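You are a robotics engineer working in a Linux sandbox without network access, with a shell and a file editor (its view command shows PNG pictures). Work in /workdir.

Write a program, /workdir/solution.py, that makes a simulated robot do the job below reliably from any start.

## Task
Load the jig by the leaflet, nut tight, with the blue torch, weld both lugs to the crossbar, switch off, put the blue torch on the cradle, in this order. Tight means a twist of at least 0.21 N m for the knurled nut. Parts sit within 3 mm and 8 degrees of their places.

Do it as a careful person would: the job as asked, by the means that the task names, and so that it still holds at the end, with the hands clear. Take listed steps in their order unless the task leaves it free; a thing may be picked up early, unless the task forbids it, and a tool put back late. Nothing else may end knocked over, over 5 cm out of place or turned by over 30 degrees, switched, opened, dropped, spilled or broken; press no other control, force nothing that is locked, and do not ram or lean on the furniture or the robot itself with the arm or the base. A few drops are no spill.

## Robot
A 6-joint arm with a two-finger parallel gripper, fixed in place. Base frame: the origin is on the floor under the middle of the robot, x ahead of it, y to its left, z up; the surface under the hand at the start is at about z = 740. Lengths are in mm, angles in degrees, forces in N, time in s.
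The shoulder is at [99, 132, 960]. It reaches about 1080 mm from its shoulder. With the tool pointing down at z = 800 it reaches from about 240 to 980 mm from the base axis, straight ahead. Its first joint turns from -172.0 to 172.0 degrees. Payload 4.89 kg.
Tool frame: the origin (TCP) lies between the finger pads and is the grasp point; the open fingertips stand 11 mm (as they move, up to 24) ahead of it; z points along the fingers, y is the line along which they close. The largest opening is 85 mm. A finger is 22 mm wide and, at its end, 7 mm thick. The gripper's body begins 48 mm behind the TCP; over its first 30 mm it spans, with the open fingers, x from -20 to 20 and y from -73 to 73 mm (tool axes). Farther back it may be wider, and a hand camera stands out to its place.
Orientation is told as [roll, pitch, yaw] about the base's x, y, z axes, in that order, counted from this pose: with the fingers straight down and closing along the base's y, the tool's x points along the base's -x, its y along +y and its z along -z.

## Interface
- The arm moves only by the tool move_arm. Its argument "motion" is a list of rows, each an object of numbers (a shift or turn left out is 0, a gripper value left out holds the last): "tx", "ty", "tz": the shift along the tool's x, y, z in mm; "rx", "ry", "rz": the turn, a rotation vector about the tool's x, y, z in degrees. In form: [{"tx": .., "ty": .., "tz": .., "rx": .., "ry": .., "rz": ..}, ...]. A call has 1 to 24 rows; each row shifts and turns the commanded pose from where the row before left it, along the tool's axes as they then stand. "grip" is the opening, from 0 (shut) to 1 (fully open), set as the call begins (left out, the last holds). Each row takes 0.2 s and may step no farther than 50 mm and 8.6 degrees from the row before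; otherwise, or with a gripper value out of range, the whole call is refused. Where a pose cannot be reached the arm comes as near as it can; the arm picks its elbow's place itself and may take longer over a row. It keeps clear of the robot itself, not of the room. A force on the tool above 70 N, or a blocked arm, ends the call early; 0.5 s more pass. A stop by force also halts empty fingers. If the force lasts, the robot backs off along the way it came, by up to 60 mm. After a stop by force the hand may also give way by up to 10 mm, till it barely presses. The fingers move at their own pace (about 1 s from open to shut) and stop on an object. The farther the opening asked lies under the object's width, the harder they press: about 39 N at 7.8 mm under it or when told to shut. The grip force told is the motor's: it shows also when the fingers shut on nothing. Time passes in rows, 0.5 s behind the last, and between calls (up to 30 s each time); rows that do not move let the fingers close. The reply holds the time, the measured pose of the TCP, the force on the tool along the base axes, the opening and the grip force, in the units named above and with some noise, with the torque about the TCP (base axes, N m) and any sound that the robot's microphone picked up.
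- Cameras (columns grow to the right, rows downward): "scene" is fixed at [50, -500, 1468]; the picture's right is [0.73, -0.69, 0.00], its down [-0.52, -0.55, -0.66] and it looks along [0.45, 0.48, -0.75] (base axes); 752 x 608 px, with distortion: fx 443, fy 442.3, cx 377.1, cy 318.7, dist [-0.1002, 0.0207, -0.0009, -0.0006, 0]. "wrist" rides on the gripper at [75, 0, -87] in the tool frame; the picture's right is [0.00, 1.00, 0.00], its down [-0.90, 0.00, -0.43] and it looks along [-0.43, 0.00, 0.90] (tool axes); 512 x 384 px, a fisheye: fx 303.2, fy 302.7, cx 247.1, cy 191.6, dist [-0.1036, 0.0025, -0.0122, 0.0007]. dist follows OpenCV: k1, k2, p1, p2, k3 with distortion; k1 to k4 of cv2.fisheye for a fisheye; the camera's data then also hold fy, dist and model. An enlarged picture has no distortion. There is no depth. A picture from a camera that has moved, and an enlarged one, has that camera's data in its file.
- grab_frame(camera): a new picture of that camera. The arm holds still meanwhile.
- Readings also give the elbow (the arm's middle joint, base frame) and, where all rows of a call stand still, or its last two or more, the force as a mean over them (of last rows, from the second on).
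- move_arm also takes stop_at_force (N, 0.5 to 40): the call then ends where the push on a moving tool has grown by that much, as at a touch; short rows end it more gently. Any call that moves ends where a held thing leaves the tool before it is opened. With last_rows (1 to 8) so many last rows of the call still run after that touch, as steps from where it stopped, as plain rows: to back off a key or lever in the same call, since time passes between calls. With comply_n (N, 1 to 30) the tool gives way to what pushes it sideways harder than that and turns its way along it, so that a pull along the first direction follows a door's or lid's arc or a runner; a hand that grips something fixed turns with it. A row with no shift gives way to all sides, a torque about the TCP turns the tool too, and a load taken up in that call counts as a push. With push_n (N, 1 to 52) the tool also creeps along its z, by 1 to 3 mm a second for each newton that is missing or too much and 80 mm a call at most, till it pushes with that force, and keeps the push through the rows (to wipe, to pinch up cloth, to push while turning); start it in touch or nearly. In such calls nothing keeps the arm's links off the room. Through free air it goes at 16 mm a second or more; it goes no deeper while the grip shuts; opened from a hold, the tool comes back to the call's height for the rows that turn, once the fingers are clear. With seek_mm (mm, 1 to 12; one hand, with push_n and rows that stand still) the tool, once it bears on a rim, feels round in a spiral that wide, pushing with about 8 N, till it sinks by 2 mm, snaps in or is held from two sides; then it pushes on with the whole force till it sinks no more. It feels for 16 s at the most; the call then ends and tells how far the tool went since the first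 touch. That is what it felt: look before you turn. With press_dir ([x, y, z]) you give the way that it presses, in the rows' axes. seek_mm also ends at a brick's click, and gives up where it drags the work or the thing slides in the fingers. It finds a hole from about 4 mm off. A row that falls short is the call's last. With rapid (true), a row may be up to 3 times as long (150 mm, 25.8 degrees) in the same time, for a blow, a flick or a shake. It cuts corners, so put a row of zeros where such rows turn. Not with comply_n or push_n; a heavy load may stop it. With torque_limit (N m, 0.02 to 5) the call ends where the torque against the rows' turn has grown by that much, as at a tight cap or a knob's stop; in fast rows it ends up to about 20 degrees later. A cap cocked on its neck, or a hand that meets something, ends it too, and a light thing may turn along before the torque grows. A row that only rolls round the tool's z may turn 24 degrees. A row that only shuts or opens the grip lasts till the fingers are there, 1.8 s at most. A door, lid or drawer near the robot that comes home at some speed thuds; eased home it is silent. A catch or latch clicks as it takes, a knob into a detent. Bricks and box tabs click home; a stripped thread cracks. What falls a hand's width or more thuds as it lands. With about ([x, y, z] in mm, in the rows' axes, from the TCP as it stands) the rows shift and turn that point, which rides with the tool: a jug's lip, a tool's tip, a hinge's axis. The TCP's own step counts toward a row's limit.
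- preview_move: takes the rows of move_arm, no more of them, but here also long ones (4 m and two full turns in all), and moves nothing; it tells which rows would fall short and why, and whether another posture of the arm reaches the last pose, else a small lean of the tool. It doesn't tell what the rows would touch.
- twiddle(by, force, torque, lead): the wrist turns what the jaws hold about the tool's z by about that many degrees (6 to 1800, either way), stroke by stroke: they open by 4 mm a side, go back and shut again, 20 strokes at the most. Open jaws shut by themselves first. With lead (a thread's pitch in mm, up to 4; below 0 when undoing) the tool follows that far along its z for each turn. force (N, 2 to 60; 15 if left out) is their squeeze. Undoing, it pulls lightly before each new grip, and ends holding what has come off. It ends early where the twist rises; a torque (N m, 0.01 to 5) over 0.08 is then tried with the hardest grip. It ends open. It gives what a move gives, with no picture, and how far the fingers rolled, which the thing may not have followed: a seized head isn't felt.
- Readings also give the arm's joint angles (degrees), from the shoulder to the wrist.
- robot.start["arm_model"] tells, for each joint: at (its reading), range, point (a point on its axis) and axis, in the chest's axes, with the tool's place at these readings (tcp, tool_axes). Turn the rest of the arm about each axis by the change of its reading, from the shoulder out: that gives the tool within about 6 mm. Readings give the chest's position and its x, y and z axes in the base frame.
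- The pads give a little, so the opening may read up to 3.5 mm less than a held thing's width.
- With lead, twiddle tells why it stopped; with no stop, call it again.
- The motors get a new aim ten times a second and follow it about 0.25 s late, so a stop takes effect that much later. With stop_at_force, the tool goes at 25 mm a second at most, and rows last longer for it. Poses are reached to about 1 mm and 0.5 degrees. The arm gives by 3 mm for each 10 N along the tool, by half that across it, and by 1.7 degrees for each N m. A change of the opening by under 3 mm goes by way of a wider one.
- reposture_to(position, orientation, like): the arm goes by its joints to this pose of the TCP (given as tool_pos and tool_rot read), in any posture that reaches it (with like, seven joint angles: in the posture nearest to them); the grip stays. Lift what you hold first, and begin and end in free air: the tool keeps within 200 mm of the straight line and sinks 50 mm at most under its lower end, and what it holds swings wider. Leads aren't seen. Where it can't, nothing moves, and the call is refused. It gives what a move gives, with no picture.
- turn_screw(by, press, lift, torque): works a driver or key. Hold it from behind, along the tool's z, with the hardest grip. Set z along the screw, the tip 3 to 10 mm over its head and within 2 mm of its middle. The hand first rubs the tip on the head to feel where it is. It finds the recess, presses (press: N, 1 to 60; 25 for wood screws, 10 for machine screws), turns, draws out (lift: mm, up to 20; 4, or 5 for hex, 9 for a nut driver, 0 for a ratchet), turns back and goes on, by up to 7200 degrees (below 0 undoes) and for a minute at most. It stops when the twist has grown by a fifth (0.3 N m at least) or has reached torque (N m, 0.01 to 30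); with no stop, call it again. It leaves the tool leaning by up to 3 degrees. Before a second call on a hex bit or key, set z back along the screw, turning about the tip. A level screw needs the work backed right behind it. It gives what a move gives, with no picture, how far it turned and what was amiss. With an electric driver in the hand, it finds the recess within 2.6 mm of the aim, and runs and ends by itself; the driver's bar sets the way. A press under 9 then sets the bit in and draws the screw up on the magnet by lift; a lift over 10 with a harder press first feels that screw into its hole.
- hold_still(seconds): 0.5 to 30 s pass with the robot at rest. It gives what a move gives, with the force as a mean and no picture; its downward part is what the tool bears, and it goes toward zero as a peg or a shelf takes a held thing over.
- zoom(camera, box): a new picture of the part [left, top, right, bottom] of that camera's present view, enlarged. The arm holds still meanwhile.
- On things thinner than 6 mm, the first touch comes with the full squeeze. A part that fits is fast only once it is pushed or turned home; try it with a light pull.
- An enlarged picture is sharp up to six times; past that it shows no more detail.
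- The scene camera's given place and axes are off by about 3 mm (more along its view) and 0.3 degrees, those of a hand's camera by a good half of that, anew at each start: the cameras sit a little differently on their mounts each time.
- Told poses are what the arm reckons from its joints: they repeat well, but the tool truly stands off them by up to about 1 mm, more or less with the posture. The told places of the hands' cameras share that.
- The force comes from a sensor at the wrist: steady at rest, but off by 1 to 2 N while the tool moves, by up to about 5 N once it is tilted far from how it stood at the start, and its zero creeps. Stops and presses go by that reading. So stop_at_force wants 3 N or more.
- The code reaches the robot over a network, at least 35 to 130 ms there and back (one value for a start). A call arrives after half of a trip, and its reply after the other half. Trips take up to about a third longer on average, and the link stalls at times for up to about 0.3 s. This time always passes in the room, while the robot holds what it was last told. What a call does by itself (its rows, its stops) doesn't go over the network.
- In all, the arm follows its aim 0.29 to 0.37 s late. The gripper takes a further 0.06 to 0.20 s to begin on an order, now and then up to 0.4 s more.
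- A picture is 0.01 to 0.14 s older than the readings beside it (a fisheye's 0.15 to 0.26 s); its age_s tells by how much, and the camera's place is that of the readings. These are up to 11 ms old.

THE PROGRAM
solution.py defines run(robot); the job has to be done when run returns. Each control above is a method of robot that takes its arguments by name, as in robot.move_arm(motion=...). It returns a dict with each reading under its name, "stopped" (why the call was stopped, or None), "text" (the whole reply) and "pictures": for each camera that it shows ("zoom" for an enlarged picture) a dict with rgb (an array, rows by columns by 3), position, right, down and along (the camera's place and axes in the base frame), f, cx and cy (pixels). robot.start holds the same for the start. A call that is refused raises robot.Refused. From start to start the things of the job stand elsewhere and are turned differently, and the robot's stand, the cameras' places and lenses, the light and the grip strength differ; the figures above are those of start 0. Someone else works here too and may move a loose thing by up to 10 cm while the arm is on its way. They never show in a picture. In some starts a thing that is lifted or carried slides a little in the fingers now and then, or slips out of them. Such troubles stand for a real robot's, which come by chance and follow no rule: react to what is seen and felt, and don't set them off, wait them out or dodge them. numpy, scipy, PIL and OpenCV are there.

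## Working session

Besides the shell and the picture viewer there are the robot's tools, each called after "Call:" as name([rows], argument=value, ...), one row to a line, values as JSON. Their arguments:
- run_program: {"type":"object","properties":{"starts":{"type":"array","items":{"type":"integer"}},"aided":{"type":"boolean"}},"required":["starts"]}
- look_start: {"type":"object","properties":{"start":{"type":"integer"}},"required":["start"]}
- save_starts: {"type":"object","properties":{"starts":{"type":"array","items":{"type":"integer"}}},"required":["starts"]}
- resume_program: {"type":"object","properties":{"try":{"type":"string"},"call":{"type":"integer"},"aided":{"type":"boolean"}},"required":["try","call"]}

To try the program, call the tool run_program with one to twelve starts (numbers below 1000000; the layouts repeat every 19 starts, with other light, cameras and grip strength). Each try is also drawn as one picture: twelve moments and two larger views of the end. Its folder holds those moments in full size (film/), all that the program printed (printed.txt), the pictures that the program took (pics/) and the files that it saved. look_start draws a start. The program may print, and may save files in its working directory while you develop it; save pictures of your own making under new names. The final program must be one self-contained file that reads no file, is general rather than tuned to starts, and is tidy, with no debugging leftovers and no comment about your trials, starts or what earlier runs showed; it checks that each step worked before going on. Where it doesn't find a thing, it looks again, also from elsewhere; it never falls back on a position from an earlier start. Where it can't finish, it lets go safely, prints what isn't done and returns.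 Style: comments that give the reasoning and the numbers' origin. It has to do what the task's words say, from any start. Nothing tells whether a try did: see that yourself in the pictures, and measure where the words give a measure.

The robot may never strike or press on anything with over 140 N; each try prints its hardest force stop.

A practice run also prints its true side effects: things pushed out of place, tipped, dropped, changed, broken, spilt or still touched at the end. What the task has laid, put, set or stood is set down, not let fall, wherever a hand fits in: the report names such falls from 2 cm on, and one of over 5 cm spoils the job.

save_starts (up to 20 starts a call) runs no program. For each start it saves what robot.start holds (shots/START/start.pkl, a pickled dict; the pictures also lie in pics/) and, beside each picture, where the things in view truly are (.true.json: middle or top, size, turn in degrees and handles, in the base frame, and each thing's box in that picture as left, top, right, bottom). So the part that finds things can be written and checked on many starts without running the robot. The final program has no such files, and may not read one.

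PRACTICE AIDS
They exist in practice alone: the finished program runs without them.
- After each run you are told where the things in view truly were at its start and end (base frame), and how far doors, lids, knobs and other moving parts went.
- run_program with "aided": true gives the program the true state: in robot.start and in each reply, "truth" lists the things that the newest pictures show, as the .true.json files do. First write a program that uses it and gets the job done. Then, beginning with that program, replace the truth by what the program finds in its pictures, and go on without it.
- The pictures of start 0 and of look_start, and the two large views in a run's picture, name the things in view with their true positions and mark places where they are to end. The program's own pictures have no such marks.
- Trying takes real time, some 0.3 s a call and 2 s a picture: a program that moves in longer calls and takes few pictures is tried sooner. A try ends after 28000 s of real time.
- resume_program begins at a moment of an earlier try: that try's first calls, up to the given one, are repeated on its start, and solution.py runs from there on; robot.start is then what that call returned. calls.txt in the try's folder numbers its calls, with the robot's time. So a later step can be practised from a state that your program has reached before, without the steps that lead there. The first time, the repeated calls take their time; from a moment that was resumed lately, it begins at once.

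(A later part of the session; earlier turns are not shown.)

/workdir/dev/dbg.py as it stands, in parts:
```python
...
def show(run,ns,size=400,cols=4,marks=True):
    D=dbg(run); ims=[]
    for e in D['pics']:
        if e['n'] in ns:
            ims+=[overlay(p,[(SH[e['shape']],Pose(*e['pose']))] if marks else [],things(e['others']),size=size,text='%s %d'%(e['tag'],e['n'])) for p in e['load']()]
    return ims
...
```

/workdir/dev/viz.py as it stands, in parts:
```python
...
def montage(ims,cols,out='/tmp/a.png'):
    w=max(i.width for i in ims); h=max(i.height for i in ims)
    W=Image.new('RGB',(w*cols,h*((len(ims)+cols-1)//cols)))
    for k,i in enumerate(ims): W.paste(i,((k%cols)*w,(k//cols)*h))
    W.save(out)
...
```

Call:
run_program(starts=[48,45,42,44,46,47,49,51], aided=true)

```text
start 48: the program ran to its end; ended at 1224 s after 660 calls; force stops 0; side effects: drilled tube on the floor; picture: runs/014_start48/film.png
truly, at the start (base frame, mm): crossbar middle [587.0, -120.0, 760.0], turned -135.0 degrees; locating pin middle [808.0, -164.0, 777.0], turned -154.0 degrees; pivot bush middle [496.0, -106.0, 765.0], turned 88.0 degrees; copper spacer middle [506.0, -465.0, 750.0], turned 137.0 degrees; lug plate middle [271.0, -521.0, 763.0], turned -119.0 degrees; locating pin middle [700.0, 65.0, 789.0], turned -130.0 degrees; pivot bush middle [769.0, -209.0, 765.0], turned -74.0 degrees; copper spacer middle [583.0, -376.0, 750.0], turned -157.0 degrees; lug plate middle [232.0, -591.0, 763.0], turned -119.0 degrees; clamp strap middle [734.0, -103.0, 764.0], turned -131.0 degrees; knurled nut middle [889.0, -9.0, 748.0], turned 178.0 degrees; blue torch middle [408.0, -596.0, 807.0], turned -135.0 degrees; cradle top [389.0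, -615.0, 819.0], turned -135.0 degrees; blue pin board middle [696.0, -24.0, 754.0], turned -131.0 degrees
truly, at the end (base frame, mm): crossbar middle [97.0, 304.0, 20.0], turned -21.0 degrees; locating pin middle [414.0, -173.0, 779.0], turned 140.0 degrees; pivot bush middle [413.0, -173.0, 787.0], turned 82.0 degrees; copper spacer middle [506.0, -465.0, 750.0], turned 137.0 degrees; lug plate middle [271.0, -521.0, 763.0], turned -119.0 degrees; locating pin middle [533.0, -293.0, 779.0], turned -146.0 degrees; pivot bush middle [533.0, -294.0, 787.0], turned -60.0 degrees; copper spacer middle [583.0, -376.0, 750.0], turned -157.0 degrees; lug plate middle [232.0, -591.0, 763.0], turned -119.0 degrees; clamp strap middle [734.0, -103.0, 764.0], turned -131.0 degrees; knurled nut middle [889.0, -9.0, 748.0], turned 178.0 degrees; blue torch middle [408.0, -596.0, 807.0], turned -135.0 degrees; cradle top [389.0, -615.0, 819.0], turned -135.0 degrees; red torch button middle [422.0, -582.0, 856.0], slid to -0.0 (shut 0.0, open 4.0); blue lug board middle [282.0, -500.0, 752.0], turned -119.0 degrees
truly, parts that move: red torch button slides from 0 (shut) to 4 (open) mm: -0 at the start, -0 to -0 on the way, -0 at the end
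[42 t82] Once more: the pin slipped out of the fingers
[70 t164] Once more: the pin isn't where it was seen
[152 t314] Once more: the bush slipped out of the fingers
[235 t457] Once more: the crossbar slipped out of the fingers
[299 t572] Once more: the crossbar isn't where it was seen
[343 t654] Once more: the crossbar isn't where it was seen
[387 t734] Once more: the crossbar isn't where it was seen
[411 t780] Once more: the crossbar isn't where it was seen
[475 t896] Once more: the crossbar isn't where it was seen
[559 t1038] Once more: the crossbar isn't where it was seen
[659 t1208] Can't load a crossbar: no crossbar was found.
[660 t1224] Not done: load a crossbar, load a spacer, load a spacer, load a lug, load a lug, load a strap, load a nut, tighten the nut, weld the first lug, weld the secon

start 45: the program ran to its end; ended at 902 s after 337 calls; force stops 0; side effects: none; picture: runs/014_start45/film.png
truly, at the start (base frame, mm): crossbar middle [130.0, 589.0, 760.0], turned 135.0 degrees; locating pin middle [127.0, 905.0, 777.0], turned -124.0 degrees; pivot bush middle [122.0, 460.0, 765.0], turned -92.0 degrees; copper spacer middle [543.0, 383.0, 750.0], turned -136.0 degrees; lug plate middle [507.0, 319.0, 763.0], turned -71.0 degrees; locating pin middle [86.0, 694.0, 789.0], turned -109.0 degrees; pivot bush middle [19.0, 552.0, 765.0], turned -175.0 degrees; copper spacer middle [412.0, 612.0, 750.0], turned 102.0 degrees; lug plate middle [533.0, 243.0, 763.0], turned -71.0 degrees; clamp strap middle [153.0, 773.0, 764.0], turned -58.0 degrees; knurled nut middle [141.0, 850.0, 760.0], turned 23.0 degrees; blue torch middle [632.0, 443.0, 807.0], turned -45.0 degrees; cradle top [651.0, 424.0, 819.0], turned -45.0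 degrees; red torch button middle [618.0, 457.0, 856.0], slid to -0.0 (shut 0.0, open 4.0); blue lug board middle [500.0, 341.0, 752.0], turned -71.0 degrees; blue torch lead middle [830.0, 299.0, 764.0]
truly, at the end (base frame, mm): crossbar middle [130.0, 589.0, 760.0], turned 135.0 degrees; locating pin middle [209.0, 449.0, 779.0], turned 176.0 degrees; pivot bush middle [122.0, 460.0, 765.0], turned -92.0 degrees; copper spacer middle [543.0, 383.0, 750.0], turned -136.0 degrees; lug plate middle [507.0, 319.0, 763.0], turned -71.0 degrees; locating pin middle [196.0, 596.0, 752.0], turned -47.0 degrees; pivot bush middle [19.0, 552.0, 765.0], turned -175.0 degrees; copper spacer middle [412.0, 612.0, 750.0], turned 102.0 degrees; lug plate middle [533.0, 243.0, 763.0], turned -71.0 degrees; clamp strap middle [153.0, 773.0, 764.0], turned -58.0 degrees; knurled nut middle [141.0, 850.0, 760.0], turned 23.0 degrees; blue torch middle [632.0, 443.0, 807.0], turned -45.0 degrees; cradle top [651.0, 424.0, 819.0], turned -45.0 degrees; red torch button middle [618.0, 457.0, 856.0], slid to -0.0 (shut 0.0, open 4.0); blue lug board middle [500.0, 341.0, 752.0], turned -71.0 degrees
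truly, parts that move: red torch button slides from 0 (shut) to 4 (open) mm: -0 at the start, -0 to -0 on the way, -0 at the end
[42 t84] Once more: the pin slipped out of the fingers
[92 t206] Once more: there is no grip on the crossbar
[120 t285] Once more: there is no grip on the crossbar
[148 t365] Once more: there is no grip on the crossbar
[172 t416] Once more: the pin isn't where it was seen
[198 t493] Once more: there is no grip on the crossbar
[226 t576] Once more: there is no grip on the crossbar
[254 t659] Once more: there is no grip on the crossbar
[282 t738] Once more: there is no grip on the crossbar
[308 t817] Once more: there is no grip on the crossbar
[336 t899] Once more: there is no grip on the crossbar
[336 t899] Can't load a pin: it went wrong too often.
[337 t902] Not done: load a pin, load a bush, load a bush, load a crossbar, load a spacer, load a spacer, load a lug, load a lug, load a strap, load a nut, tighten the nu

start 42: the program ran to its end; ended at 940 s after 396 calls; force stops 0; side effects: none; picture: runs/014_start42/film.png
truly, at the start (base frame, mm): crossbar middle [677.0, -301.0, 760.0], turned -130.0 degrees; locating pin middle [815.0, -332.0, 777.0], turned -43.0 degrees; pivot bush middle [864.0, -217.0, 777.0], turned 137.0 degrees; copper spacer middle [236.0, -503.0, 750.0], turned -91.0 degrees; lug plate middle [267.0, -588.0, 763.0], turned -134.0 degrees; locating pin middle [517.0, -364.0, 793.0], turned -148.0 degrees; pivot bush middle [822.0, -141.0, 777.0], turned 171.0 degrees; copper spacer middle [469.0, -549.0, 750.0], turned -144.0 degrees; lug plate middle [212.0, -646.0, 763.0], turned -134.0 degrees; clamp strap middle [787.0, -251.0, 764.0], turned -135.0 degrees; knurled nut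 middle [960.0, -158.0, 748.0], turned 164.0 degrees; blue torch middle [478.0, -738.0, 807.0], turned -135.0 degrees; cradle top [460.0, -757.0, 819.0], turned -135.0 degrees; blue pin board middle [756.0, -170.0, 754.0], turned -135.0 degrees
truly, at the end (base frame, mm): crossbar middle [677.0, -301.0, 760.0], turned -130.0 degrees; locating pin middle [815.0, -332.0, 777.0], turned -43.0 degrees; pivot bush middle [864.0, -217.0, 777.0], turned 137.0 degrees; copper spacer middle [236.0, -503.0, 750.0], turned -91.0 degrees; lug plate middle [267.0, -588.0, 763.0], turned -134.0 degrees; locating pin middle [539.0, -391.0, 768.0], turned -138.0 degrees; pivot bush middle [822.0, -141.0, 777.0], turned 171.0 degrees; copper spacer middle [469.0, -549.0, 750.0], turned -144.0 degrees; lug plate middle [212.0, -646.0, 763.0], turned -134.0 degrees; clamp strap middle [787.0, -251.0, 764.0], turned -135.0 degrees; knurled nut middle [960.0, -158.0, 748.0], turned 164.0 degrees; blue torch middle [478.0, -738.0, 807.0], turned -135.0 degrees; cradle top [460.0, -757.0, 819.0], turned -135.0 degrees; red torch button middle [492.0, -724.0, 856.0], slid to -0.0 (shut 0.0, open 4.0); blue lug board middle [283.0, -571.0, 752.0], turned -134.0 degrees
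truly, parts that move: red torch button slides from 0 (shut) to 4 (open) mm: -0 at the start, -0 to -0 on the way, -0 at the end
[42 t82] Once more: the pin slipped out of the fingers
[70 t159] Once more: the pin isn't where it was seen
[98 t239] Once more: there is no grip on the pin
[122 t303] Once more: the pin isn't where it was seen
[166 t393] Once more: the pin isn't where it was seen
[254 t596] Once more: the pin isn't where it was seen
[282 t686] Once more: there is no grip on the pin
[306 t755] Once more: the pin isn't where it was seen
[330 t807] Once more: the pin isn't where it was seen
[395 t934] Once more: the pin isn't where it was seen
[395 t934] Can't load a pin: it went wrong too often.
[396 t940] Not done: load a pin, load a pin, load a bush, load a bush, load a crossbar, load a spacer, load a spacer, load a lug, load a lug, load a strap, load a nut, ti

start 44: the program ran to its end; ended at 1238 s after 605 calls; force stops 0; side effects: none; picture: runs/014_start44/film.png
truly, at the start (base frame, mm): crossbar middle [595.0, -219.0, 760.0], turned 46.0 degrees; locating pin middle [524.0, -370.0, 793.0], turned 13.0 degrees; pivot bush middle [858.0, -260.0, 765.0], turned -151.0 degrees; copper spacer middle [158.0, -663.0, 750.0], turned 145.0 degrees; lug plate middle [309.0, -518.0, 763.0], turned -135.0 degrees; locating pin middle [885.0, -66.0, 777.0], turned 33.0 degrees; pivot bush middle [738.0, -127.0, 777.0], turned 35.0 degrees; copper spacer middle [444.0, -542.0, 750.0], turned 74.0 degrees; lug plate middle [253.0, -575.0, 763.0], turned -135.0 degrees; clamp strap middle [757.0, -179.0, 764.0], turned -132.0 degrees; knurled nut middle [885.0, -170.0, 748.0], turned -129.0 degrees; blue torch middle [443.0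, -703.0, 807.0], turned -135.0 degrees; cradle top [424.0, -721.0, 819.0], turned -135.0 degrees; blue lug board middle [326.0, -501.0, 752.0], turned -135.0 degrees
truly, at the end (base frame, mm): crossbar middle [508.0, -338.0, 782.0], turned 45.0 degrees; locating pin middle [449.0, -279.0, 779.0], turned -17.0 degrees; pivot bush middle [569.0, -399.0, 787.0], turned -179.0 degrees; copper spacer middle [510.0, -402.0, 766.0], turned -169.0 degrees; lug plate middle [510.0, -402.0, 780.0], turned -135.0 degrees; locating pin middle [569.0, -399.0, 779.0], turned -11.0 degrees; pivot bush middle [448.0, -279.0, 787.0], turned -38.0 degrees; copper spacer middle [447.0, -338.0, 766.0], turned -52.0 degrees; lug plate middle [446.0, -338.0, 780.0], turned -135.0 degrees; clamp strap middle [536.0, -313.0, 807.0], turned -135.0 degrees; knurled nut middle [536.0, -313.0, 820.0], turned 149.0 degrees; blue torch middle [443.0, -703.0, 807.0], turned -135.0 degrees; cradle top [424.0, -721.0, 819.0], turned -135.0 degrees; blue lug board middle [326.0, -501.0, 752.0], turned -135.0 degrees; red torch button middle [457.0, -689.0, 856.0], slid to -0.0 (shut 0.0, open 4.0)
truly, parts that move: red torch button slides from 0 (shut) to 4 (open) mm: -0 at the start, -0 to 4 on the way, -0 at the end
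[42 t81] Once more: the pin slipped out of the fingers
[113 t208] Once more: the bush isn't where it was seen
[171 t310] Once more: the bush slipped out of the fingers
[254 t472] Once more: the spacer slipped out of the fingers
[337 t618] Once more: the lug slipped out of the fingers
[390 t703] Once more: there is no grip on the lug
[472 t840] Once more: the nut slipped out of the fingers
[605 t1238] The job is done.

start 46: the program ran to its end; ended at 929 s after 363 calls; force stops 0; side effects: none; picture: runs/014_start46/film.png
truly, at the start (base frame, mm): crossbar middle [693.0, 289.0, 760.0], turned -95.0 degrees; locating pin middle [659.0, 149.0, 793.0], turned -14.0 degrees; pivot bush middle [503.0, 444.0, 777.0], turned -177.0 degrees; copper spacer middle [602.0, -56.0, 750.0], turned 36.0 degrees; lug plate middle [541.0, -149.0, 763.0], turned -91.0 degrees; locating pin middle [451.0, 356.0, 777.0], turned -78.0 degrees; pivot bush middle [551.0, 494.0, 777.0], turned -2.0 degrees; copper spacer middle [634.0, -213.0, 750.0], turned 35.0 degrees; lug plate middle [540.0, -229.0, 763.0], turned -91.0 degrees; clamp strap middle [696.0, 428.0, 764.0], turned -84.0 degrees; knurled nut middle [722.0, 554.0, 760.0], turned -67.0 degrees; blue torch middle [810.0, -184.0, 807.0], turned -90.0 degrees; cradle top [810.0, -210.0, 819.0], turned -90.0 degrees; blue pin board middle [612.0, 455.0, 754.0], turned -84.0 degrees
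truly, at the end (base frame, mm): crossbar middle [693.0, 289.0, 760.0], turned -95.0 degrees; locating pin middle [659.0, 93.0, 768.0], turned 3.0 degrees; pivot bush middle [503.0, 444.0, 777.0], turned -177.0 degrees; copper spacer middle [602.0, -56.0, 750.0], turned 36.0 degrees; lug plate middle [541.0, -149.0, 763.0], turned -91.0 degrees; locating pin middle [515.0, 120.0, 779.0], turned -138.0 degrees; pivot bush middle [551.0, 494.0, 777.0], turned -2.0 degrees; copper spacer middle [634.0, -213.0, 750.0], turned 35.0 degrees; lug plate middle [540.0, -229.0, 763.0], turned -91.0 degrees; clamp strap middle [696.0, 428.0, 764.0], turned -84.0 degrees; knurled nut middle [722.0, 554.0, 760.0], turned -67.0 degrees; blue torch middle [810.0, -184.0, 807.0], turned -90.0 degrees; cradle top [810.0, -210.0, 819.0], turned -90.0 degrees; blue lug board middle [541.0, -126.0, 752.0], turned -91.0 degrees; red torch button middle [810.0, -164.0, 856.0], slid to -0.0 (shut 0.0, open 4.0)
truly, parts that move: red torch button slides from 0 (shut) to 4 (open) mm: -0 at the start, -0 to -0 on the way, -0 at the end
[41 t81] Once more: the pin slipped out of the fingers
[93 t207] Once more: there is no grip on the pin
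[117 t287] Once more: the pin isn't where it was seen
[145 t368] Once more: there is no grip on the pin
[173 t479] Once more: there is no grip on the pin
[201 t586] Once more: the pin isn't where it was seen
[226 t638] Once more: the pin isn't where it was seen
[270 t729] Once more: the pin isn't where it was seen
[294 t781] Once more: the pin isn't where it was seen
[318 t830] Once more: the pin isn't where it was seen
[362 t923] Once more: the pin isn't where it was seen
[362 t923] Can't load a pin: it went wrong too often.
[363 t929] Not done: load a pin, load a bush, load a bush, load a crossbar, load a spacer, load a spacer, load a lug, load a lug, load a strap, load a nut, tighten the nu

start 47: the program ran to its end; ended at 1375 s after 790 calls; force stops 0; side effects: none; picture: runs/014_start47/film.png
truly, at the start (base frame, mm): crossbar middle [657.0, -333.0, 760.0], turned -140.0 degrees; locating pin middle [479.0, -409.0, 793.0], turned -78.0 degrees; pivot bush middle [799.0, -462.0, 765.0], turned -159.0 degrees; copper spacer middle [168.0, -731.0, 750.0], turned -80.0 degrees; lug plate middle [298.0, -760.0, 763.0], turned -154.0 degrees; locating pin middle [948.0, -236.0, 777.0], turned -145.0 degrees; pivot bush middle [851.0, -308.0, 750.0], turned -139.0 degrees; copper spacer middle [523.0, -655.0, 750.0], turned 90.0 degrees; lug plate middle [226.0, -795.0, 763.0], turned -154.0 degrees; clamp strap middle [774.0, -285.0, 764.0], turned -136.0 degrees; knurled nut middle [844.0, -411.0, 748.0], turned 61.0 degrees; blue torch middle [478.0, -809.0, 807.0], turned -135.0 degrees; cradle top [460.0, -827.0, 819.0], turned -135.0 degrees
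truly, at the end (base frame, mm): crossbar middle [544.0, -445.0, 782.0], turned -135.0 degrees; locating pin middle [605.0, -505.0, 779.0], turned -131.0 degrees; pivot bush middle [604.0, -505.0, 787.0], turned -22.0 degrees; lug plate middle [482.0, -445.0, 780.0], turned -135.0 degrees; locating pin middle [484.0, -385.0, 779.0], turned 125.0 degrees; pivot bush middle [484.0, -385.0, 787.0], turned -159.0 degrees; lug plate middle [546.0, -508.0, 780.0], turned -135.0 degrees; clamp strap middle [571.0, -419.0, 807.0], turned 45.0 degrees; knurled nut middle [571.0, -419.0, 820.0], turned 143.0 degrees; blue torch middle [478.0, -809.0, 807.0], turned -135.0 degrees; cradle top [460.0, -827.0, 819.0], turned -135.0 degrees; red torch button middle [492.0, -795.0, 856.0], slid to -0.0 (shut 0.0, open 4.0); blue lug board middle [319.0, -750.0, 752.0], turned -154.0 degrees
truly, parts that move: red torch button slides from 0 (shut) to 4 (open) mm: -0 at the start, -0 to -0 on the way, -0 at the end
[41 t77] Once more: the pin slipped out of the fingers
[106 t202] Once more: no pin is in sight
[130 t249] Once more: the pin isn't where it was seen
[191 t369] Once more: the bush slipped out of the fingers
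[239 t469] Once more: the bush isn't where it was seen
[283 t547] Once more: the bush isn't where it was seen
[366 t710] Once more: the spacer slipped out of the fingers
[449 t858] Once more: the lug slipped out of the fingers
[558 t1043] Once more: the nut slipped out of the fingers
[602 t1112] Once more: the nut doesn't sit right
[625 t1144] Once more: the nut doesn't sit right
[648 t1176] Once more: the nut doesn't sit right
[671 t1208] Once more: the nut doesn't sit right
[695 t1241] Once more: the nut doesn't sit right
[718 t1274] Once more: the nut doesn't sit right
[741 t1305] Once more: the nut doesn't sit right
[765 t1340] Once more: the nut doesn't sit right
[789 t1373] Once more: the nut doesn't sit right
[789 t1373] Can't load a nut: it went wrong too often.
[790 t1375] Not done: load a nut, tighten the nut, weld the first lug, weld the second lug, switch off, put the torch on the cradle.

start 49: the program ran to its end; ended at 1332 s after 490 calls; force stops 0; side effects: pivot bush on the floor; picture: runs/014_start49/film.png
truly, at the start (base frame, mm): crossbar middle [489.0, -193.0, 760.0], turned -133.0 degrees; locating pin middle [578.0, -66.0, 789.0], turned -141.0 degrees; pivot bush middle [714.0, -9.0, 777.0], turned 105.0 degrees; copper spacer middle [386.0, -438.0, 750.0], turned -129.0 degrees; lug plate middle [122.0, -478.0, 763.0], turned -131.0 degrees; locating pin middle [677.0, -296.0, 777.0], turned 119.0 degrees; pivot bush middle [346.0, -155.0, 765.0], turned 66.0 degrees; copper spacer middle [295.0, -453.0, 750.0], turned -127.0 degrees; lug plate middle [69.0, -538.0, 763.0], turned -131.0 degrees; clamp strap middle [699.0, -116.0, 764.0], turned -123.0 degrees; knurled nut middle [764.0, -215.0, 748.0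], turned 40.0 degrees; blue torch middle [337.0, -667.0, 807.0], turned -135.0 degrees; cradle top [318.0, -686.0, 819.0], turned -135.0 degrees; red torch button middle [351.0, -653.0, 856.0], slid to -0.0 (shut 0.0, open 4.0)
truly, at the end (base frame, mm): crossbar middle [489.0, -193.0, 760.0], turned -133.0 degrees; locating pin middle [343.0, -244.0, 779.0], turned 129.0 degrees; pivot bush middle [343.0, -244.0, 787.0], turned 15.0 degrees; copper spacer middle [386.0, -438.0, 750.0], turned -129.0 degrees; lug plate middle [122.0, -478.0, 763.0], turned -131.0 degrees; locating pin middle [464.0, -364.0, 779.0], turned 17.0 degrees; pivot bush middle [-463.0, -249.0, 10.0], turned 164.0 degrees; copper spacer middle [295.0, -453.0, 750.0], turned -127.0 degrees; lug plate middle [69.0, -538.0, 763.0], turned -131.0 degrees; clamp strap middle [699.0, -116.0, 764.0], turned -123.0 degrees; knurled nut middle [764.0, -215.0, 748.0], turned 40.0 degrees; blue torch middle [337.0, -667.0, 807.0], turned -135.0 degrees; cradle top [318.0, -686.0, 819.0], turned -135.0 degrees; red torch button middle [351.0, -653.0, 856.0], slid to -0.0 (shut 0.0, open 4.0); blue lug board middle [137.0, -461.0, 752.0], turned -131.0 degrees
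truly, parts that move: red torch button slides from 0 (shut) to 4 (open) mm: -0 at the start, -0 to -0 on the way, -0 at the end
[43 t88] Once more: the pin slipped out of the fingers
[71 t178] Once more: there is no grip on the pin
[152 t352] Once more: the bush slipped out of the fingers
[176 t396] Once more: the bush isn't where it was seen
[200 t444] Once more: the bush isn't where it was seen
[248 t543] Once more: the bush isn't where it was seen
[276 t627] Once more: there is no grip on the bush
[300 t706] Once more: the bush isn't where it was seen
[328 t789] Once more: there is no grip on the bush
[356 t896] Once more: there is no grip on the bush
[380 t972] Once more: the bush isn't where it was seen
[408 t1053] Once more: the bush isn't where it was seen
[436 t1134] Once more: there is no grip on the bush
[464 t1242] Once more: there is no grip on the bush
[489 t1326] Once more: the bush isn't where it was seen
[489 t1326] Can't load a bush: it went wrong too often.
[490 t1332] Not done: load a bush, load a crossbar, load a spacer, load a spacer, load a lug, load a lug, load a strap, load a nut, tighten the nut, weld the first lug, w

start 51: the program ran to its end; ended at 1300 s after 708 calls; force stops 0; side effects: none; picture: runs/014_start51/film.png
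truly, at the start (base frame, mm): crossbar middle [341.0, 591.0, 760.0], turned -43.0 degrees; locating pin middle [470.0, 453.0, 793.0], turned 156.0 degrees; pivot bush middle [302.0, 838.0, 765.0], turned -72.0 degrees; copper spacer middle [656.0, 59.0, 755.0], turned 11.0 degrees; lug plate middle [638.0, 171.0, 763.0], turned -53.0 degrees; locating pin middle [217.0, 872.0, 777.0], turned -119.0 degrees; pivot bush middle [257.0, 756.0, 777.0], turned -124.0 degrees; copper spacer middle [731.0, 308.0, 750.0], turned -71.0 degrees; lug plate middle [687.0, 108.0, 763.0], turned -53.0 degrees; clamp strap middle [322.0, 743.0, 764.0], turned -44.0 degrees; knurled nut middle [387.0, 793.0, 748.0], turned 59.0 degrees; blue torch middle [809.0, 408.0, 807.0], turned -45.0 degrees; cradle top [827.0, 389.0, 819.0], turned -45.0 degrees
truly, at the end (base frame, mm): crossbar middle [446.0, 475.0, 782.0], turned -45.0 degrees; locating pin middle [386.0, 413.0, 779.0], turned 125.0 degrees; pivot bush middle [506.0, 534.0, 787.0], turned 136.0 degrees; copper spacer middle [508.0, 475.0, 766.0], turned -66.0 degrees; lug plate middle [659.0, 200.0, 756.0], turned -46.0 degrees; locating pin middle [506.0, 534.0, 779.0], turned 172.0 degrees; pivot bush middle [386.0, 414.0, 787.0], turned 179.0 degrees; lug plate middle [445.0, 410.0, 780.0], turned -45.0 degrees; clamp strap middle [322.0, 743.0, 764.0], turned -44.0 degrees; knurled nut middle [387.0, 793.0, 748.0], turned 59.0 degrees; blue torch middle [809.0, 408.0, 807.0], turned -45.0 degrees; cradle top [827.0, 389.0, 819.0], turned -45.0 degrees; blue lug board middle [624.0, 190.0, 752.0], turned -53.0 degrees
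truly, parts that move: red torch button slides from 0 (shut) to 4 (open) mm: -0 at the start, -0 to -0 on the way, -0 at the end
[66 t121] Once more: the pin slipped out of the fingers
[147 t267] Once more: the bush slipped out of the fingers
[177 t348] Once more: there is no grip on the bush
[201 t427] Once more: the bush isn't where it was seen
[260 t551] Once more: the crossbar slipped out of the fingers
[319 t654] Once more: the spacer slipped out of the fingers
[402 t808] Once more: the lug slipped out of the fingers
[455 t896] Once more: there is no grip on the lug
[483 t939] Once more: there is no grip on the lug
[511 t983] Once more: there is no grip on the lug
[539 t1029] Once more: there is no grip on the lug
[567 t1074] Once more: there is no grip on the lug
[595 t1117] Once more: there is no grip on the lug
[623 t1162] Once more: there is no grip on the lug
[651 t1206] Once more: there is no grip on the lug
[679 t1251] Once more: there is no grip on the lug
[707 t1294] Once more: there is no grip on the lug
[707 t1294] Can't load a lug: it went wrong too often.
[708 t1300] Not done: load a lug, load a strap, load a nut, tighten the nut, weld the first lug, weld the second lug, switch off, put the torch on the cradle.
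```

```bash
cd /workdir && ls runs | tail -9 && for s in 45 42 46; do echo "--- $s"; grep -E "^\[" runs/014_start$s/log.txt | cut -c1-250 | sed -n 3,32p; done
```

```text
013_start60
014_start42
014_start44
014_start45
014_start46
014_start47
014_start48
014_start49
014_start51
--- 45
[8 t16] == try_step pin
[28 t41] survey 7 spa[174 -29 -7] cro[-42 154  4] spa[106 -283  -7] str[105 269  7] bus[-139  69  8] bus[-147 207  8] lug[35 -303  5] lug[-0 -375  6] pin[0 260 33] pin[179 380 20] nut[150 332  5]
[32 t66] exam pin [0.8 260.1 33.8] tilt 0 0.91
[32 t66] plan pin c0.0 lean 0>0 op28 [0.0 0.0 29.5] to [-85.0  0.0 23.0]
[40 t81] DROP pin row 4/7 [-49.0 111.6 153.5]
[42 t84] Once more: the pin slipped out of the fingers
[60 t109] survey 7 spa[174 -29 -7] spa[106 -283  -7] cro[-42 154  3] str[105 269  7] lug[-1 -375  6] lug[35 -303  6] bus[-134  71  24] bus[-147 207  8] nut[150 332  4] pin[179 380 20] pin[9 111 -5]/96
[64 t130] exam pin [179.6 380.8 18.5] tilt 0 0.66
[64 t130] plan pin c0.0 lean 0>0 op28 [0.0 0.0 29.5] to [-85.0  0.0 23.0]
[74 t149] hand pin [-0.3 0.2 0.2] [0.2 0.1 0.0] 0.97
[84 t167] seat pin [-0.2 -0.4 0.3] [-0.0 -0.1 0.0] 0.87
[84 t167] == try_step pin
[88 t172] exam pin [9.3 113.4 -4.3] tilt 100 0.81
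[92 t206] exam crossbar [-42.1 154.1  4.0] tilt 0 0.88
[92 t206] Once more: there is no grip on the crossbar
[112 t233] survey 8 spa[105 -283  -6] cro[-42 154  4] spa[174 -29 -6] bus[-139  69  8] str[104 269  7] lug[34 -304  6] bus[-147 207  8] lug[-0 -375  6] nut[150 332  5] pin[9 113 -5]/100
[116 t252] exam pin [9.0 113.4 -4.3] tilt 100 0.80
[120 t285] exam crossbar [-42.2 154.2  4.0] tilt 0 0.89
[120 t285] Once more: there is no grip on the crossbar
[140 t312] survey 8 spa[106 -283  -7] spa[174 -29 -6] str[105 269  7] lug[-1 -375  6] cro[-42 155  3] lug[35 -304  7] bus[-139  69  8] pin[9 114 -4]/97 nut[150 332  6] bus[-147 207  8]
[144 t331] exam pin [9.2 113.7 -4.3] tilt 100 0.78
[148 t365] exam crossbar [-42.2 154.2  4.0] tilt 0 0.88
[148 t365] Once more: there is no grip on the crossbar
[168 t391] survey 8 spa[174 -29 -6] str[104 269  7] cro[-42 154  4] bus[-139  69  8] pin[-84 -0 33] bus[-147 207  8] spa[106 -283  -7] lug[-1 -375  6] lug[34 -304  7] nut[150 331  5]
[172 t416] exam pin [-85.0 -0.3 18.4] tilt 0 0.23
[172 t416] Once more: the pin isn't where it was seen
[190 t440] survey 8 spa[174 -29 -7] cro[-42 154  3] spa[106 -283  -7] str[105 268  8] lug[-0 -375  6] bus[-134  71  23] lug[35 -303  7] bus[-147 207  8] nut[150 331  5] pin[9 112 -4]/96
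[194 t460] exam pin [9.0 113.7 -4.3] tilt 100 0.79
[198 t493] exam crossbar [-42.4 154.1  4.0] tilt 0 0.88
[198 t493] Once more: there is no grip on the crossbar
--- 42
[8 t18] == try_step pin
[28 t44] survey 7 pin[-27 -11 33] spa[-128 -309  -7] spa[70 -177  -7] pin[162 221 18] cro[41 146  4] str[84 259  6] lug[-44 -428  4] nut[140 447 -8] bus[31 361 21] lug[-46 -347  5] bus[115 338 22]
[32 t65] exam pin [-26.8 -11.2 37.1] tilt 0 0.89
[32 t65] plan pin c0.0 lean 0>0 op28 [0.0 0.0 29.5] to [-85.0 -0.0 23.0]
[40 t80] DROP pin row 1/2 [-56.0 -6.1 153.6]
[42 t82] Once more: the pin slipped out of the fingers
[62 t108] survey 7 bus[32 362  8] spa[-128 -309  -7] spa[70 -177  -7] nut[141 447 -8] cro[41 146  3] str[84 259  7] lug[-46 -348  5] lug[-44 -426  3] pin[161 221 20] bus[114 338 20] pin[7 -18 11]/96
[66 t128] exam pin [7.6 -15.6  8.2] tilt 99 0.55
[70 t159] exam pin [36.5 -22.5  8.8] tilt 107 0.20
[70 t159] Once more: the pin isn't where it was seen
[90 t186] survey 7 spa[-128 -309  -6] spa[69 -177  -7] cro[41 146  4] str[84 259  7] pin[161 221 21] lug[-47 -346  5] lug[-44 -426  5] bus[31 361 22] bus[115 338 20] nut[140 447 -8] pin[160 220 33]
[94 t215] exam pin [161.2 221.4 18.6] tilt 0 0.62
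[98 t239] exam pin [161.4 221.4 18.6] tilt 0 0.68
[98 t239] Once more: there is no grip on the pin
[118 t274] survey 7 spa[70 -177  -7] spa[-127 -309  -6] cro[41 146  4] str[85 259  6] lug[-44 -427  6] pin[161 221 20] lug[-46 -347  6] bus[31 362 21] bus[115 338 20] nut[140 447 -8] pin[161 221 29]
[122 t303] exam pin [161.8 221.8 18.6] tilt 0 0.20
[122 t303] Once more: the pin isn't where it was seen
[142 t330] survey 7 spa[-128 -309  -7] spa[70 -177  -7] cro[41 146  4] str[84 259  6] lug[-46 -347  7] lug[-44 -427  6] bus[31 362 20] nut[141 447 -8] bus[115 338 21]
[162 t370] survey 7 bus[32 362  8] spa[-128 -309  -6] spa[69 -177  -7] cro[41 146  4] str[85 259  8] lug[-46 -348  7] nut[141 447 -8] lug[-44 -427  3] bus[115 337 20] pin[356 -60 -4]/94 pin[-39 -418  18]
[166 t393] exam pin [-42.9 -419.7  18.5] tilt 0 0.12
[166 t393] Once more: the pin isn't where it was seen
[186 t421] survey 7 spa[-127 -309  -6] spa[70 -177  -7] cro[41 146  4] str[84 259  8] lug[-46 -347  7] lug[-44 -427  6] bus[31 362 23] nut[140 447 -8] bus[115 337 20]
[206 t461] survey 7 spa[-128 -309  -6] spa[70 -177  -8] cro[41 146  4] nut[140 447 -8] str[85 259  7] lug[-46 -347  8] lug[-45 -427  6] bus[115 338 20] bus[31 361 22]
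[226 t500] survey 7 spa[-128 -309  -7] spa[70 -177  -7] cro[41 146  4] str[84 259  7] lug[-44 -427  6] lug[-46 -347  8] bus[31 361 21] bus[115 338 20] nut[140 447 -8]
[246 t541] survey 7 bus[32 362  8] spa[-128 -309  -7] spa[69 -177  -7] cro[41 146  3] lug[-46 -347  8] str[84 259  8] nut[141 447 -8] lug[-44 -426  6] pin[161 221 20] bus[115 338 20] pin[7 -17 11]/95
[250 t562] exam pin [7.5 -15.6  8.3] tilt 99 0.57
[254 t596] exam pin [30.3 -22.2 11.7] tilt 97 0.26
[254 t596] Once more: the pin isn't where it was seen
[274 t622] survey 7 spa[-128 -309  -6] spa[70 -177  -7] cro[42 146  3] lug[-44 -427  7] str[85 259  5] lug[-46 -346  4] pin[161 221 21] bus[31 362 22] bus[115 338 21] nut[140 447 -8] pin[160 220 33]
[278 t658] exam pin [161.3 221.1 18.6] tilt 0 0.61
--- 46
[8 t17] == try_step pin
[28 t43] survey 7 spa[34 -333  -7] spa[ 2 -176  -7] cro[93 169  3] bus[-96 324 21] pin[-150 236  18] str[96 308  7] bus[-48 374 22] lug[-59 -268  3] nut[122 434  5] lug[-60 -349  3] pin[59 29 35]
[32 t65] exam pin [58.9 29.0 37.4] tilt 0 0.92
[32 t65] plan pin c0.0 lean 0>0 op28 [0.0 0.0 29.5] to [-85.0  0.0 23.0]
[39 t78] DROP pin up 57
[41 t81] Once more: the pin slipped out of the fingers
[61 t107] survey 7 spa[34 -333  -7] spa[ 2 -176  -7] bus[-50 375  8] bus[-96 325 23] nut[122 433  5] str[96 308  8] cro[94 169  3] lug[-61 -351  3] lug[-60 -270  3] pin[-148 236  19] pin[59 -25 10]/105
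[65 t129] exam pin [-148.4 236.2  18.4] tilt 0 0.76
[65 t129] plan pin c0.0 lean 0>0 op28 [0.0 0.0 29.5] to [-85.0  0.0 23.0]
[75 t148] hand pin [-0.2 -0.1 -0.2] [0.0 0.5 0.0] 0.91
[85 t166] seat pin [-0.2 0.2 0.0] [-0.0 0.1 0.0] 0.87
[85 t166] == try_step pin
[89 t173] exam pin [59.0 -27.0 11.5] tilt 98 0.58
[93 t207] exam pin [59.3 -26.9 11.3] tilt 99 0.58
[93 t207] Once more: there is no grip on the pin
[113 t264] survey 8 spa[ 2 -176  -7] spa[34 -333  -6] cro[93 169  3] nut[126 435 -8] bus[-48 374 23] bus[-97 324 22] str[96 308  7] lug[-59 -269  6] lug[-60 -349  6] pin[-85 -0 33]
[117 t287] exam pin [-85.0 -0.3 18.4] tilt 0 0.19
[117 t287] Once more: the pin isn't where it was seen
[137 t314] survey 8 spa[ 2 -176  -6] spa[34 -333  -7] cro[94 169  4] str[96 308  8] bus[-48 374 22] bus[-96 324 22] nut[122 434  6] lug[-60 -349  7] lug[-59 -269  6] pin[57 -27 11]/96
[141 t334] exam pin [59.3 -27.0 11.6] tilt 99 0.58
[145 t368] exam pin [58.9 -26.9 11.2] tilt 99 0.48
[145 t368] Once more: there is no grip on the pin
[165 t424] survey 8 spa[34 -333  -7] spa[ 2 -176  -7] cro[93 169  4] str[96 309  8] bus[-97 324 21] lug[-60 -349  8] bus[-48 374 21] lug[-59 -269  6] nut[122 434  5] pin[59 -26 10]/102
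[169 t446] exam pin [59.5 -26.9 11.2] tilt 98 0.58
[173 t479] exam pin [59.3 -26.8 11.1] tilt 98 0.58
[173 t479] Once more: there is no grip on the pin
[193 t535] survey 8 spa[34 -333  -8] bus[-50 375  8] spa[ 2 -176  -7] bus[-96 325 23] lug[-60 -349  8] cro[94 170  2] str[96 308  8] lug[-59 -269  7] nut[122 433  5] pin[59 -25 10]/104
[197 t552] exam pin [59.3 -26.7 11.7] tilt 99 0.59
[201 t586] exam pin [58.1 -27.1 10.6] tilt 98 0.39
[201 t586] Once more: the pin isn't where it was seen
```

```bash
cd /workdir && for s in 47 51 44; do echo "--- $s"; grep -E "^\[" runs/014_start$s/log.txt | grep -E "DROP|Once|exam (nut|lug)|seat (nut|lug)|plan (nut|lug)|hand (nut|lug)" | cut -c1-150 | head -34; done; for s in 48 49; do echo "--- $s"; grep -E "^\[" runs/014_start$s/log.txt | grep -E "DROP|Once|exam" | cut -c1-150 | head -16; done
```

```text
--- 47
[39 t75] DROP pin up 26
[41 t77] Once more: the pin slipped out of the fingers
[106 t202] Once more: no pin is in sight
[130 t249] Once more: the pin isn't where it was seen
[189 t366] DROP bush row 8/9 [-54.5 17.1 135.6]
[191 t369] Once more: the bush slipped out of the fingers
[239 t469] Once more: the bush isn't where it was seen
[283 t547] Once more: the bush isn't where it was seen
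[364 t708] DROP spacer up 61
[366 t710] Once more: the spacer slipped out of the fingers
[439 t840] exam lug [46.2 -397.6  6.6] tilt 0 0.92
[439 t840] plan lug c1.2 lean 9>10 op60 [-5.2 0.0 15.8] to [-45.0 -43.6 24.0]
[447 t854] DROP lug up 23
[449 t858] Once more: the lug slipped out of the fingers
[474 t898] exam lug [47.0 -396.4  7.1] tilt 0 0.90
[474 t898] plan lug c1.3 lean 9>10 op60 [-5.2 -0.0 15.8] to [-45.0 -43.6 24.0]
[484 t918] hand lug [0.6 -0.1 -0.3] [-0.0 -0.7 -0.0] 0.90
[494 t934] seat lug [0.3 0.4 -0.8] [0.5 0.2 0.2] 0.85
[498 t940] exam lug [20.1 -472.3  7.0] tilt 0 0.86
[498 t940] plan lug c1.2 lean 10>10 op60 [-5.2 -0.0 15.8] to [45.0 -43.6 24.0]
[508 t960] hand lug [0.4 -0.1 -0.0] [-0.0 -0.5 0.0] 0.86
[518 t976] seat lug [0.1 0.2 -0.5] [0.5 0.2 0.4] 0.86
[547 t1023] exam nut [187.7 234.8 -7.3] tilt 0 0.90
[547 t1023] plan nut c0.0 lean 0>0 op46 [0.0 0.0 19.2] to [0.0 38.0 72.0]
[556 t1040] DROP nut row 1/12 [171.4 218.0 117.1]
[558 t1043] Once more: the nut slipped out of the fingers
[582 t1081] exam nut [128.8 219.5 -7.4] tilt 0 0.65
[582 t1081] plan nut c0.0 lean 0>0 op46 [0.0 0.0 19.2] to [0.0 38.0 72.0]
[592 t1100] hand nut [-1.1 -0.0 2.8] [-0.0 0.3 0.0] 0.81
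[602 t1112] seat nut [1.1  0.2 -12.0] [0.1 0.5 0.0] 0.83
[602 t1112] Once more: the nut doesn't sit right
[606 t1117] exam nut [1.0 37.7 59.9] tilt 0 0.78
[606 t1117] plan nut c0.1 lean 0>0 op46 [0.0 0.0 19.2] to [0.0 38.0 72.0]
[615 t1132] hand nut [-1.2 -0.1 0.7] [-0.1 0.1 -0.0] 0.81
--- 51
[64 t118] DROP pin row 2/12 [113.5 368.4 153.7]
[66 t121] Once more: the pin slipped out of the fingers
[145 t264] DROP bush up 31
[147 t267] Once more: the bush slipped out of the fingers
[177 t348] Once more: there is no grip on the bush
[201 t427] Once more: the bush isn't where it was seen
[258 t548] DROP crossbar up 49
[260 t551] Once more: the crossbar slipped out of the fingers
[317 t652] DROP spacer up 37
[319 t654] Once more: the spacer slipped out of the fingers
[392 t790] exam lug [-77.5 -349.6  6.4] tilt 0 0.91
[392 t790] plan lug c1.2 lean 9>9 op60 [-5.2 0.0 15.8] to [-45.0 -43.6 24.0]
[400 t804] DROP lug up 43
[402 t808] Once more: the lug slipped out of the fingers
[427 t847] exam lug [-87.9 -428.8  7.2] tilt 0 0.91
[427 t847] plan lug c1.3 lean 9>9 op60 [-5.2 0.0 15.8] to [-45.0 -43.6 24.0]
[437 t868] hand lug [0.1 0.2 0.4] [-0.0 -0.1 0.1] 0.73
[447 t885] seat lug [0.0 -0.5 0.3] [-0.8 -0.0 -0.8] 0.77
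[451 t890] exam lug [-42.8 -344.3  -0.5] tilt 0 0.86
[455 t896] exam lug [-42.7 -344.3  -0.6] tilt 0 0.84
[455 t896] Once more: there is no grip on the lug
[479 t934] exam lug [-42.5 -344.3  -0.2] tilt 0 0.89
[483 t939] exam lug [-42.4 -344.2  -0.5] tilt 0 0.89
[483 t939] Once more: there is no grip on the lug
[507 t977] exam lug [-42.3 -344.2  -0.3] tilt 0 0.88
[511 t983] exam lug [-42.5 -344.2  -0.5] tilt 0 0.88
[511 t983] Once more: there is no grip on the lug
[535 t1022] exam lug [-42.7 -344.1  -0.5] tilt 0 0.91
[539 t1029] exam lug [-42.3 -344.1  -0.6] tilt 0 0.91
[539 t1029] Once more: there is no grip on the lug
[563 t1068] exam lug [-42.5 -344.2  -0.1] tilt 0 0.89
[567 t1074] exam lug [-42.5 -344.3  -0.9] tilt 0 0.88
[567 t1074] Once more: there is no grip on the lug
[591 t1112] exam lug [-42.7 -344.1  -0.5] tilt 0 0.88
--- 44
[40 t78] DROP pin row 2/3 [-45.4 -3.2 153.2]
[42 t81] Once more: the pin slipped out of the fingers
[113 t208] Once more: the bush isn't where it was seen
[169 t306] DROP bush up 37
[171 t310] Once more: the bush slipped out of the fingers
[252 t469] DROP spacer up 43
[254 t472] Once more: the spacer slipped out of the fingers
[327 t601] exam lug [-15.0 -267.5  6.5] tilt 0 0.83
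[327 t601] plan lug c1.1 lean 9>9 op60 [-5.2 0.0 15.8] to [-45.0 -43.6 24.0]
[335 t615] DROP lug up 47
[337 t618] Once more: the lug slipped out of the fingers
[362 t656] exam lug [-14.6 -347.5  5.8] tilt 0 0.88
[362 t656] plan lug c1.2 lean 9>9 op60 [-5.2 0.0 15.8] to [-45.0 -43.6 24.0]
[372 t676] hand lug [0.2 0.1 -0.5] [-0.0 -0.4 -0.0] 0.79
[382 t693] seat lug [-0.1 0.0 -1.4] [0.4 0.0 0.3] 0.77
[386 t698] exam lug [-30.9 -256.7  6.8] tilt 20 0.66
[390 t703] exam lug [-31.0 -257.1  7.4] tilt 21 0.80
[390 t703] Once more: there is no grip on the lug
[414 t742] exam lug [-30.9 -256.4  7.7] tilt 20 0.80
[414 t742] plan lug c3.0 lean 21>9 op60 [-5.2 0.0 19.8] to [45.0 -43.6 24.0]
[424 t764] hand lug [-0.7 0.2 0.7] [-0.1 -0.0 0.2] 0.73
[434 t781] seat lug [0.1 -0.3 -0.3] [-0.1 0.4 0.1] 0.78
[462 t824] exam nut [146.8 385.9 -8.7] tilt 0 0.79
[462 t824] plan nut c0.0 lean 0>0 op46 [0.0 0.0 19.2] to [0.0 38.0 72.0]
[470 t837] DROP nut up 39
[472 t840] Once more: the nut slipped out of the fingers
[497 t883] exam nut [146.2 385.9 -8.6] tilt 0 0.93
[497 t883] plan nut c0.0 lean 0>0 op46 [0.0 0.0 19.2] to [0.0 38.0 72.0]
[507 t903] hand nut [-0.9 0.2 0.8] [0.1 -0.0 0.0] 0.98
[516 t914] seat nut [0.4 0.0 -0.9] [0.4 0.3 0.0] 0.87
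[528 t1091] seat nut [0.3 0.3 0.0] [0.1 0.0 -0.0] 0.82
--- 48
[32 t66] exam pin [187.3 285.8 18.3] tilt 0 0.65
[40 t79] DROP pin up 35
[42 t82] Once more: the pin slipped out of the fingers
[66 t135] exam pin [-50.2 371.5 33.4] tilt 0 0.89
[70 t164] exam pin [-50.0 371.8 26.7] tilt 0 0.20
[70 t164] Once more: the pin isn't where it was seen
[94 t211] exam pin [187.6 285.8 18.3] tilt 0 0.74
[118 t252] exam pin [-50.1 371.5 33.0] tilt 0 0.90
[141 t293] exam bush [-73.8 105.1  7.8] tilt 0 0.84
[150 t310] DROP bush row 1/8 [-75.6 91.9 134.9]
[152 t314] Once more: the bush slipped out of the fingers
[176 t355] exam bush [-75.2 93.3 24.9] tilt 0 0.85
[200 t395] exam bush [192.5 226.5  7.8] tilt 0 0.83
[224 t436] exam crossbar [0.3 160.3  3.8] tilt 0 0.91
[233 t454] DROP crossbar row 3/5 [-24.9 64.4 136.3]
[235 t457] Once more: the crossbar slipped out of the fingers
--- 49
[32 t67] exam pin [187.8 199.3 18.4] tilt 0 0.75
[41 t86] DROP pin row 9/9 [-83.3 -0.3 153.5]
[43 t88] Once more: the pin slipped out of the fingers
[67 t143] exam pin [-44.9 291.9 33.3] tilt 0 0.93
[71 t178] exam pin [-45.0 291.9 33.7] tilt 0 0.92
[71 t178] Once more: there is no grip on the pin
[95 t240] exam pin [-44.8 292.0 33.7] tilt 0 0.91
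[118 t282] exam pin [-64.3 66.0 10.6] tilt 99 0.67
[142 t334] exam bush [-146.1  64.8  8.0] tilt 0 0.93
[150 t349] DROP bush up 64
[152 t352] Once more: the bush slipped out of the fingers
[176 t396] exam bush [87.7 -3.7 28.4] tilt 0 0.28
[176 t396] Once more: the bush isn't where it was seen
[200 t444] exam bush [-98.8  1.2  8.5] tilt 83 0.33
[200 t444] Once more: the bush isn't where it was seen
[224 t493] exam bush [11.2 428.4 20.7] tilt 0 0.86
```

```bash
cd /workdir && cat > /tmp/t24.py <<'EOF'
import sys; sys.path.insert(0,'/workdir/dev')
from dbg import *
ims=[]
for a in sys.argv[1:]:
    r,n=a.split(':'); ims+=show(r if '_' in r else '014_start'+r,[int(n)],size=380)
montage(ims,4)
EOF
OMP_NUM_THREADS=1 python3 /tmp/t24.py 42:66 42:70 46:89 45:88 47:602 51:455
```

```text
(no output)
```

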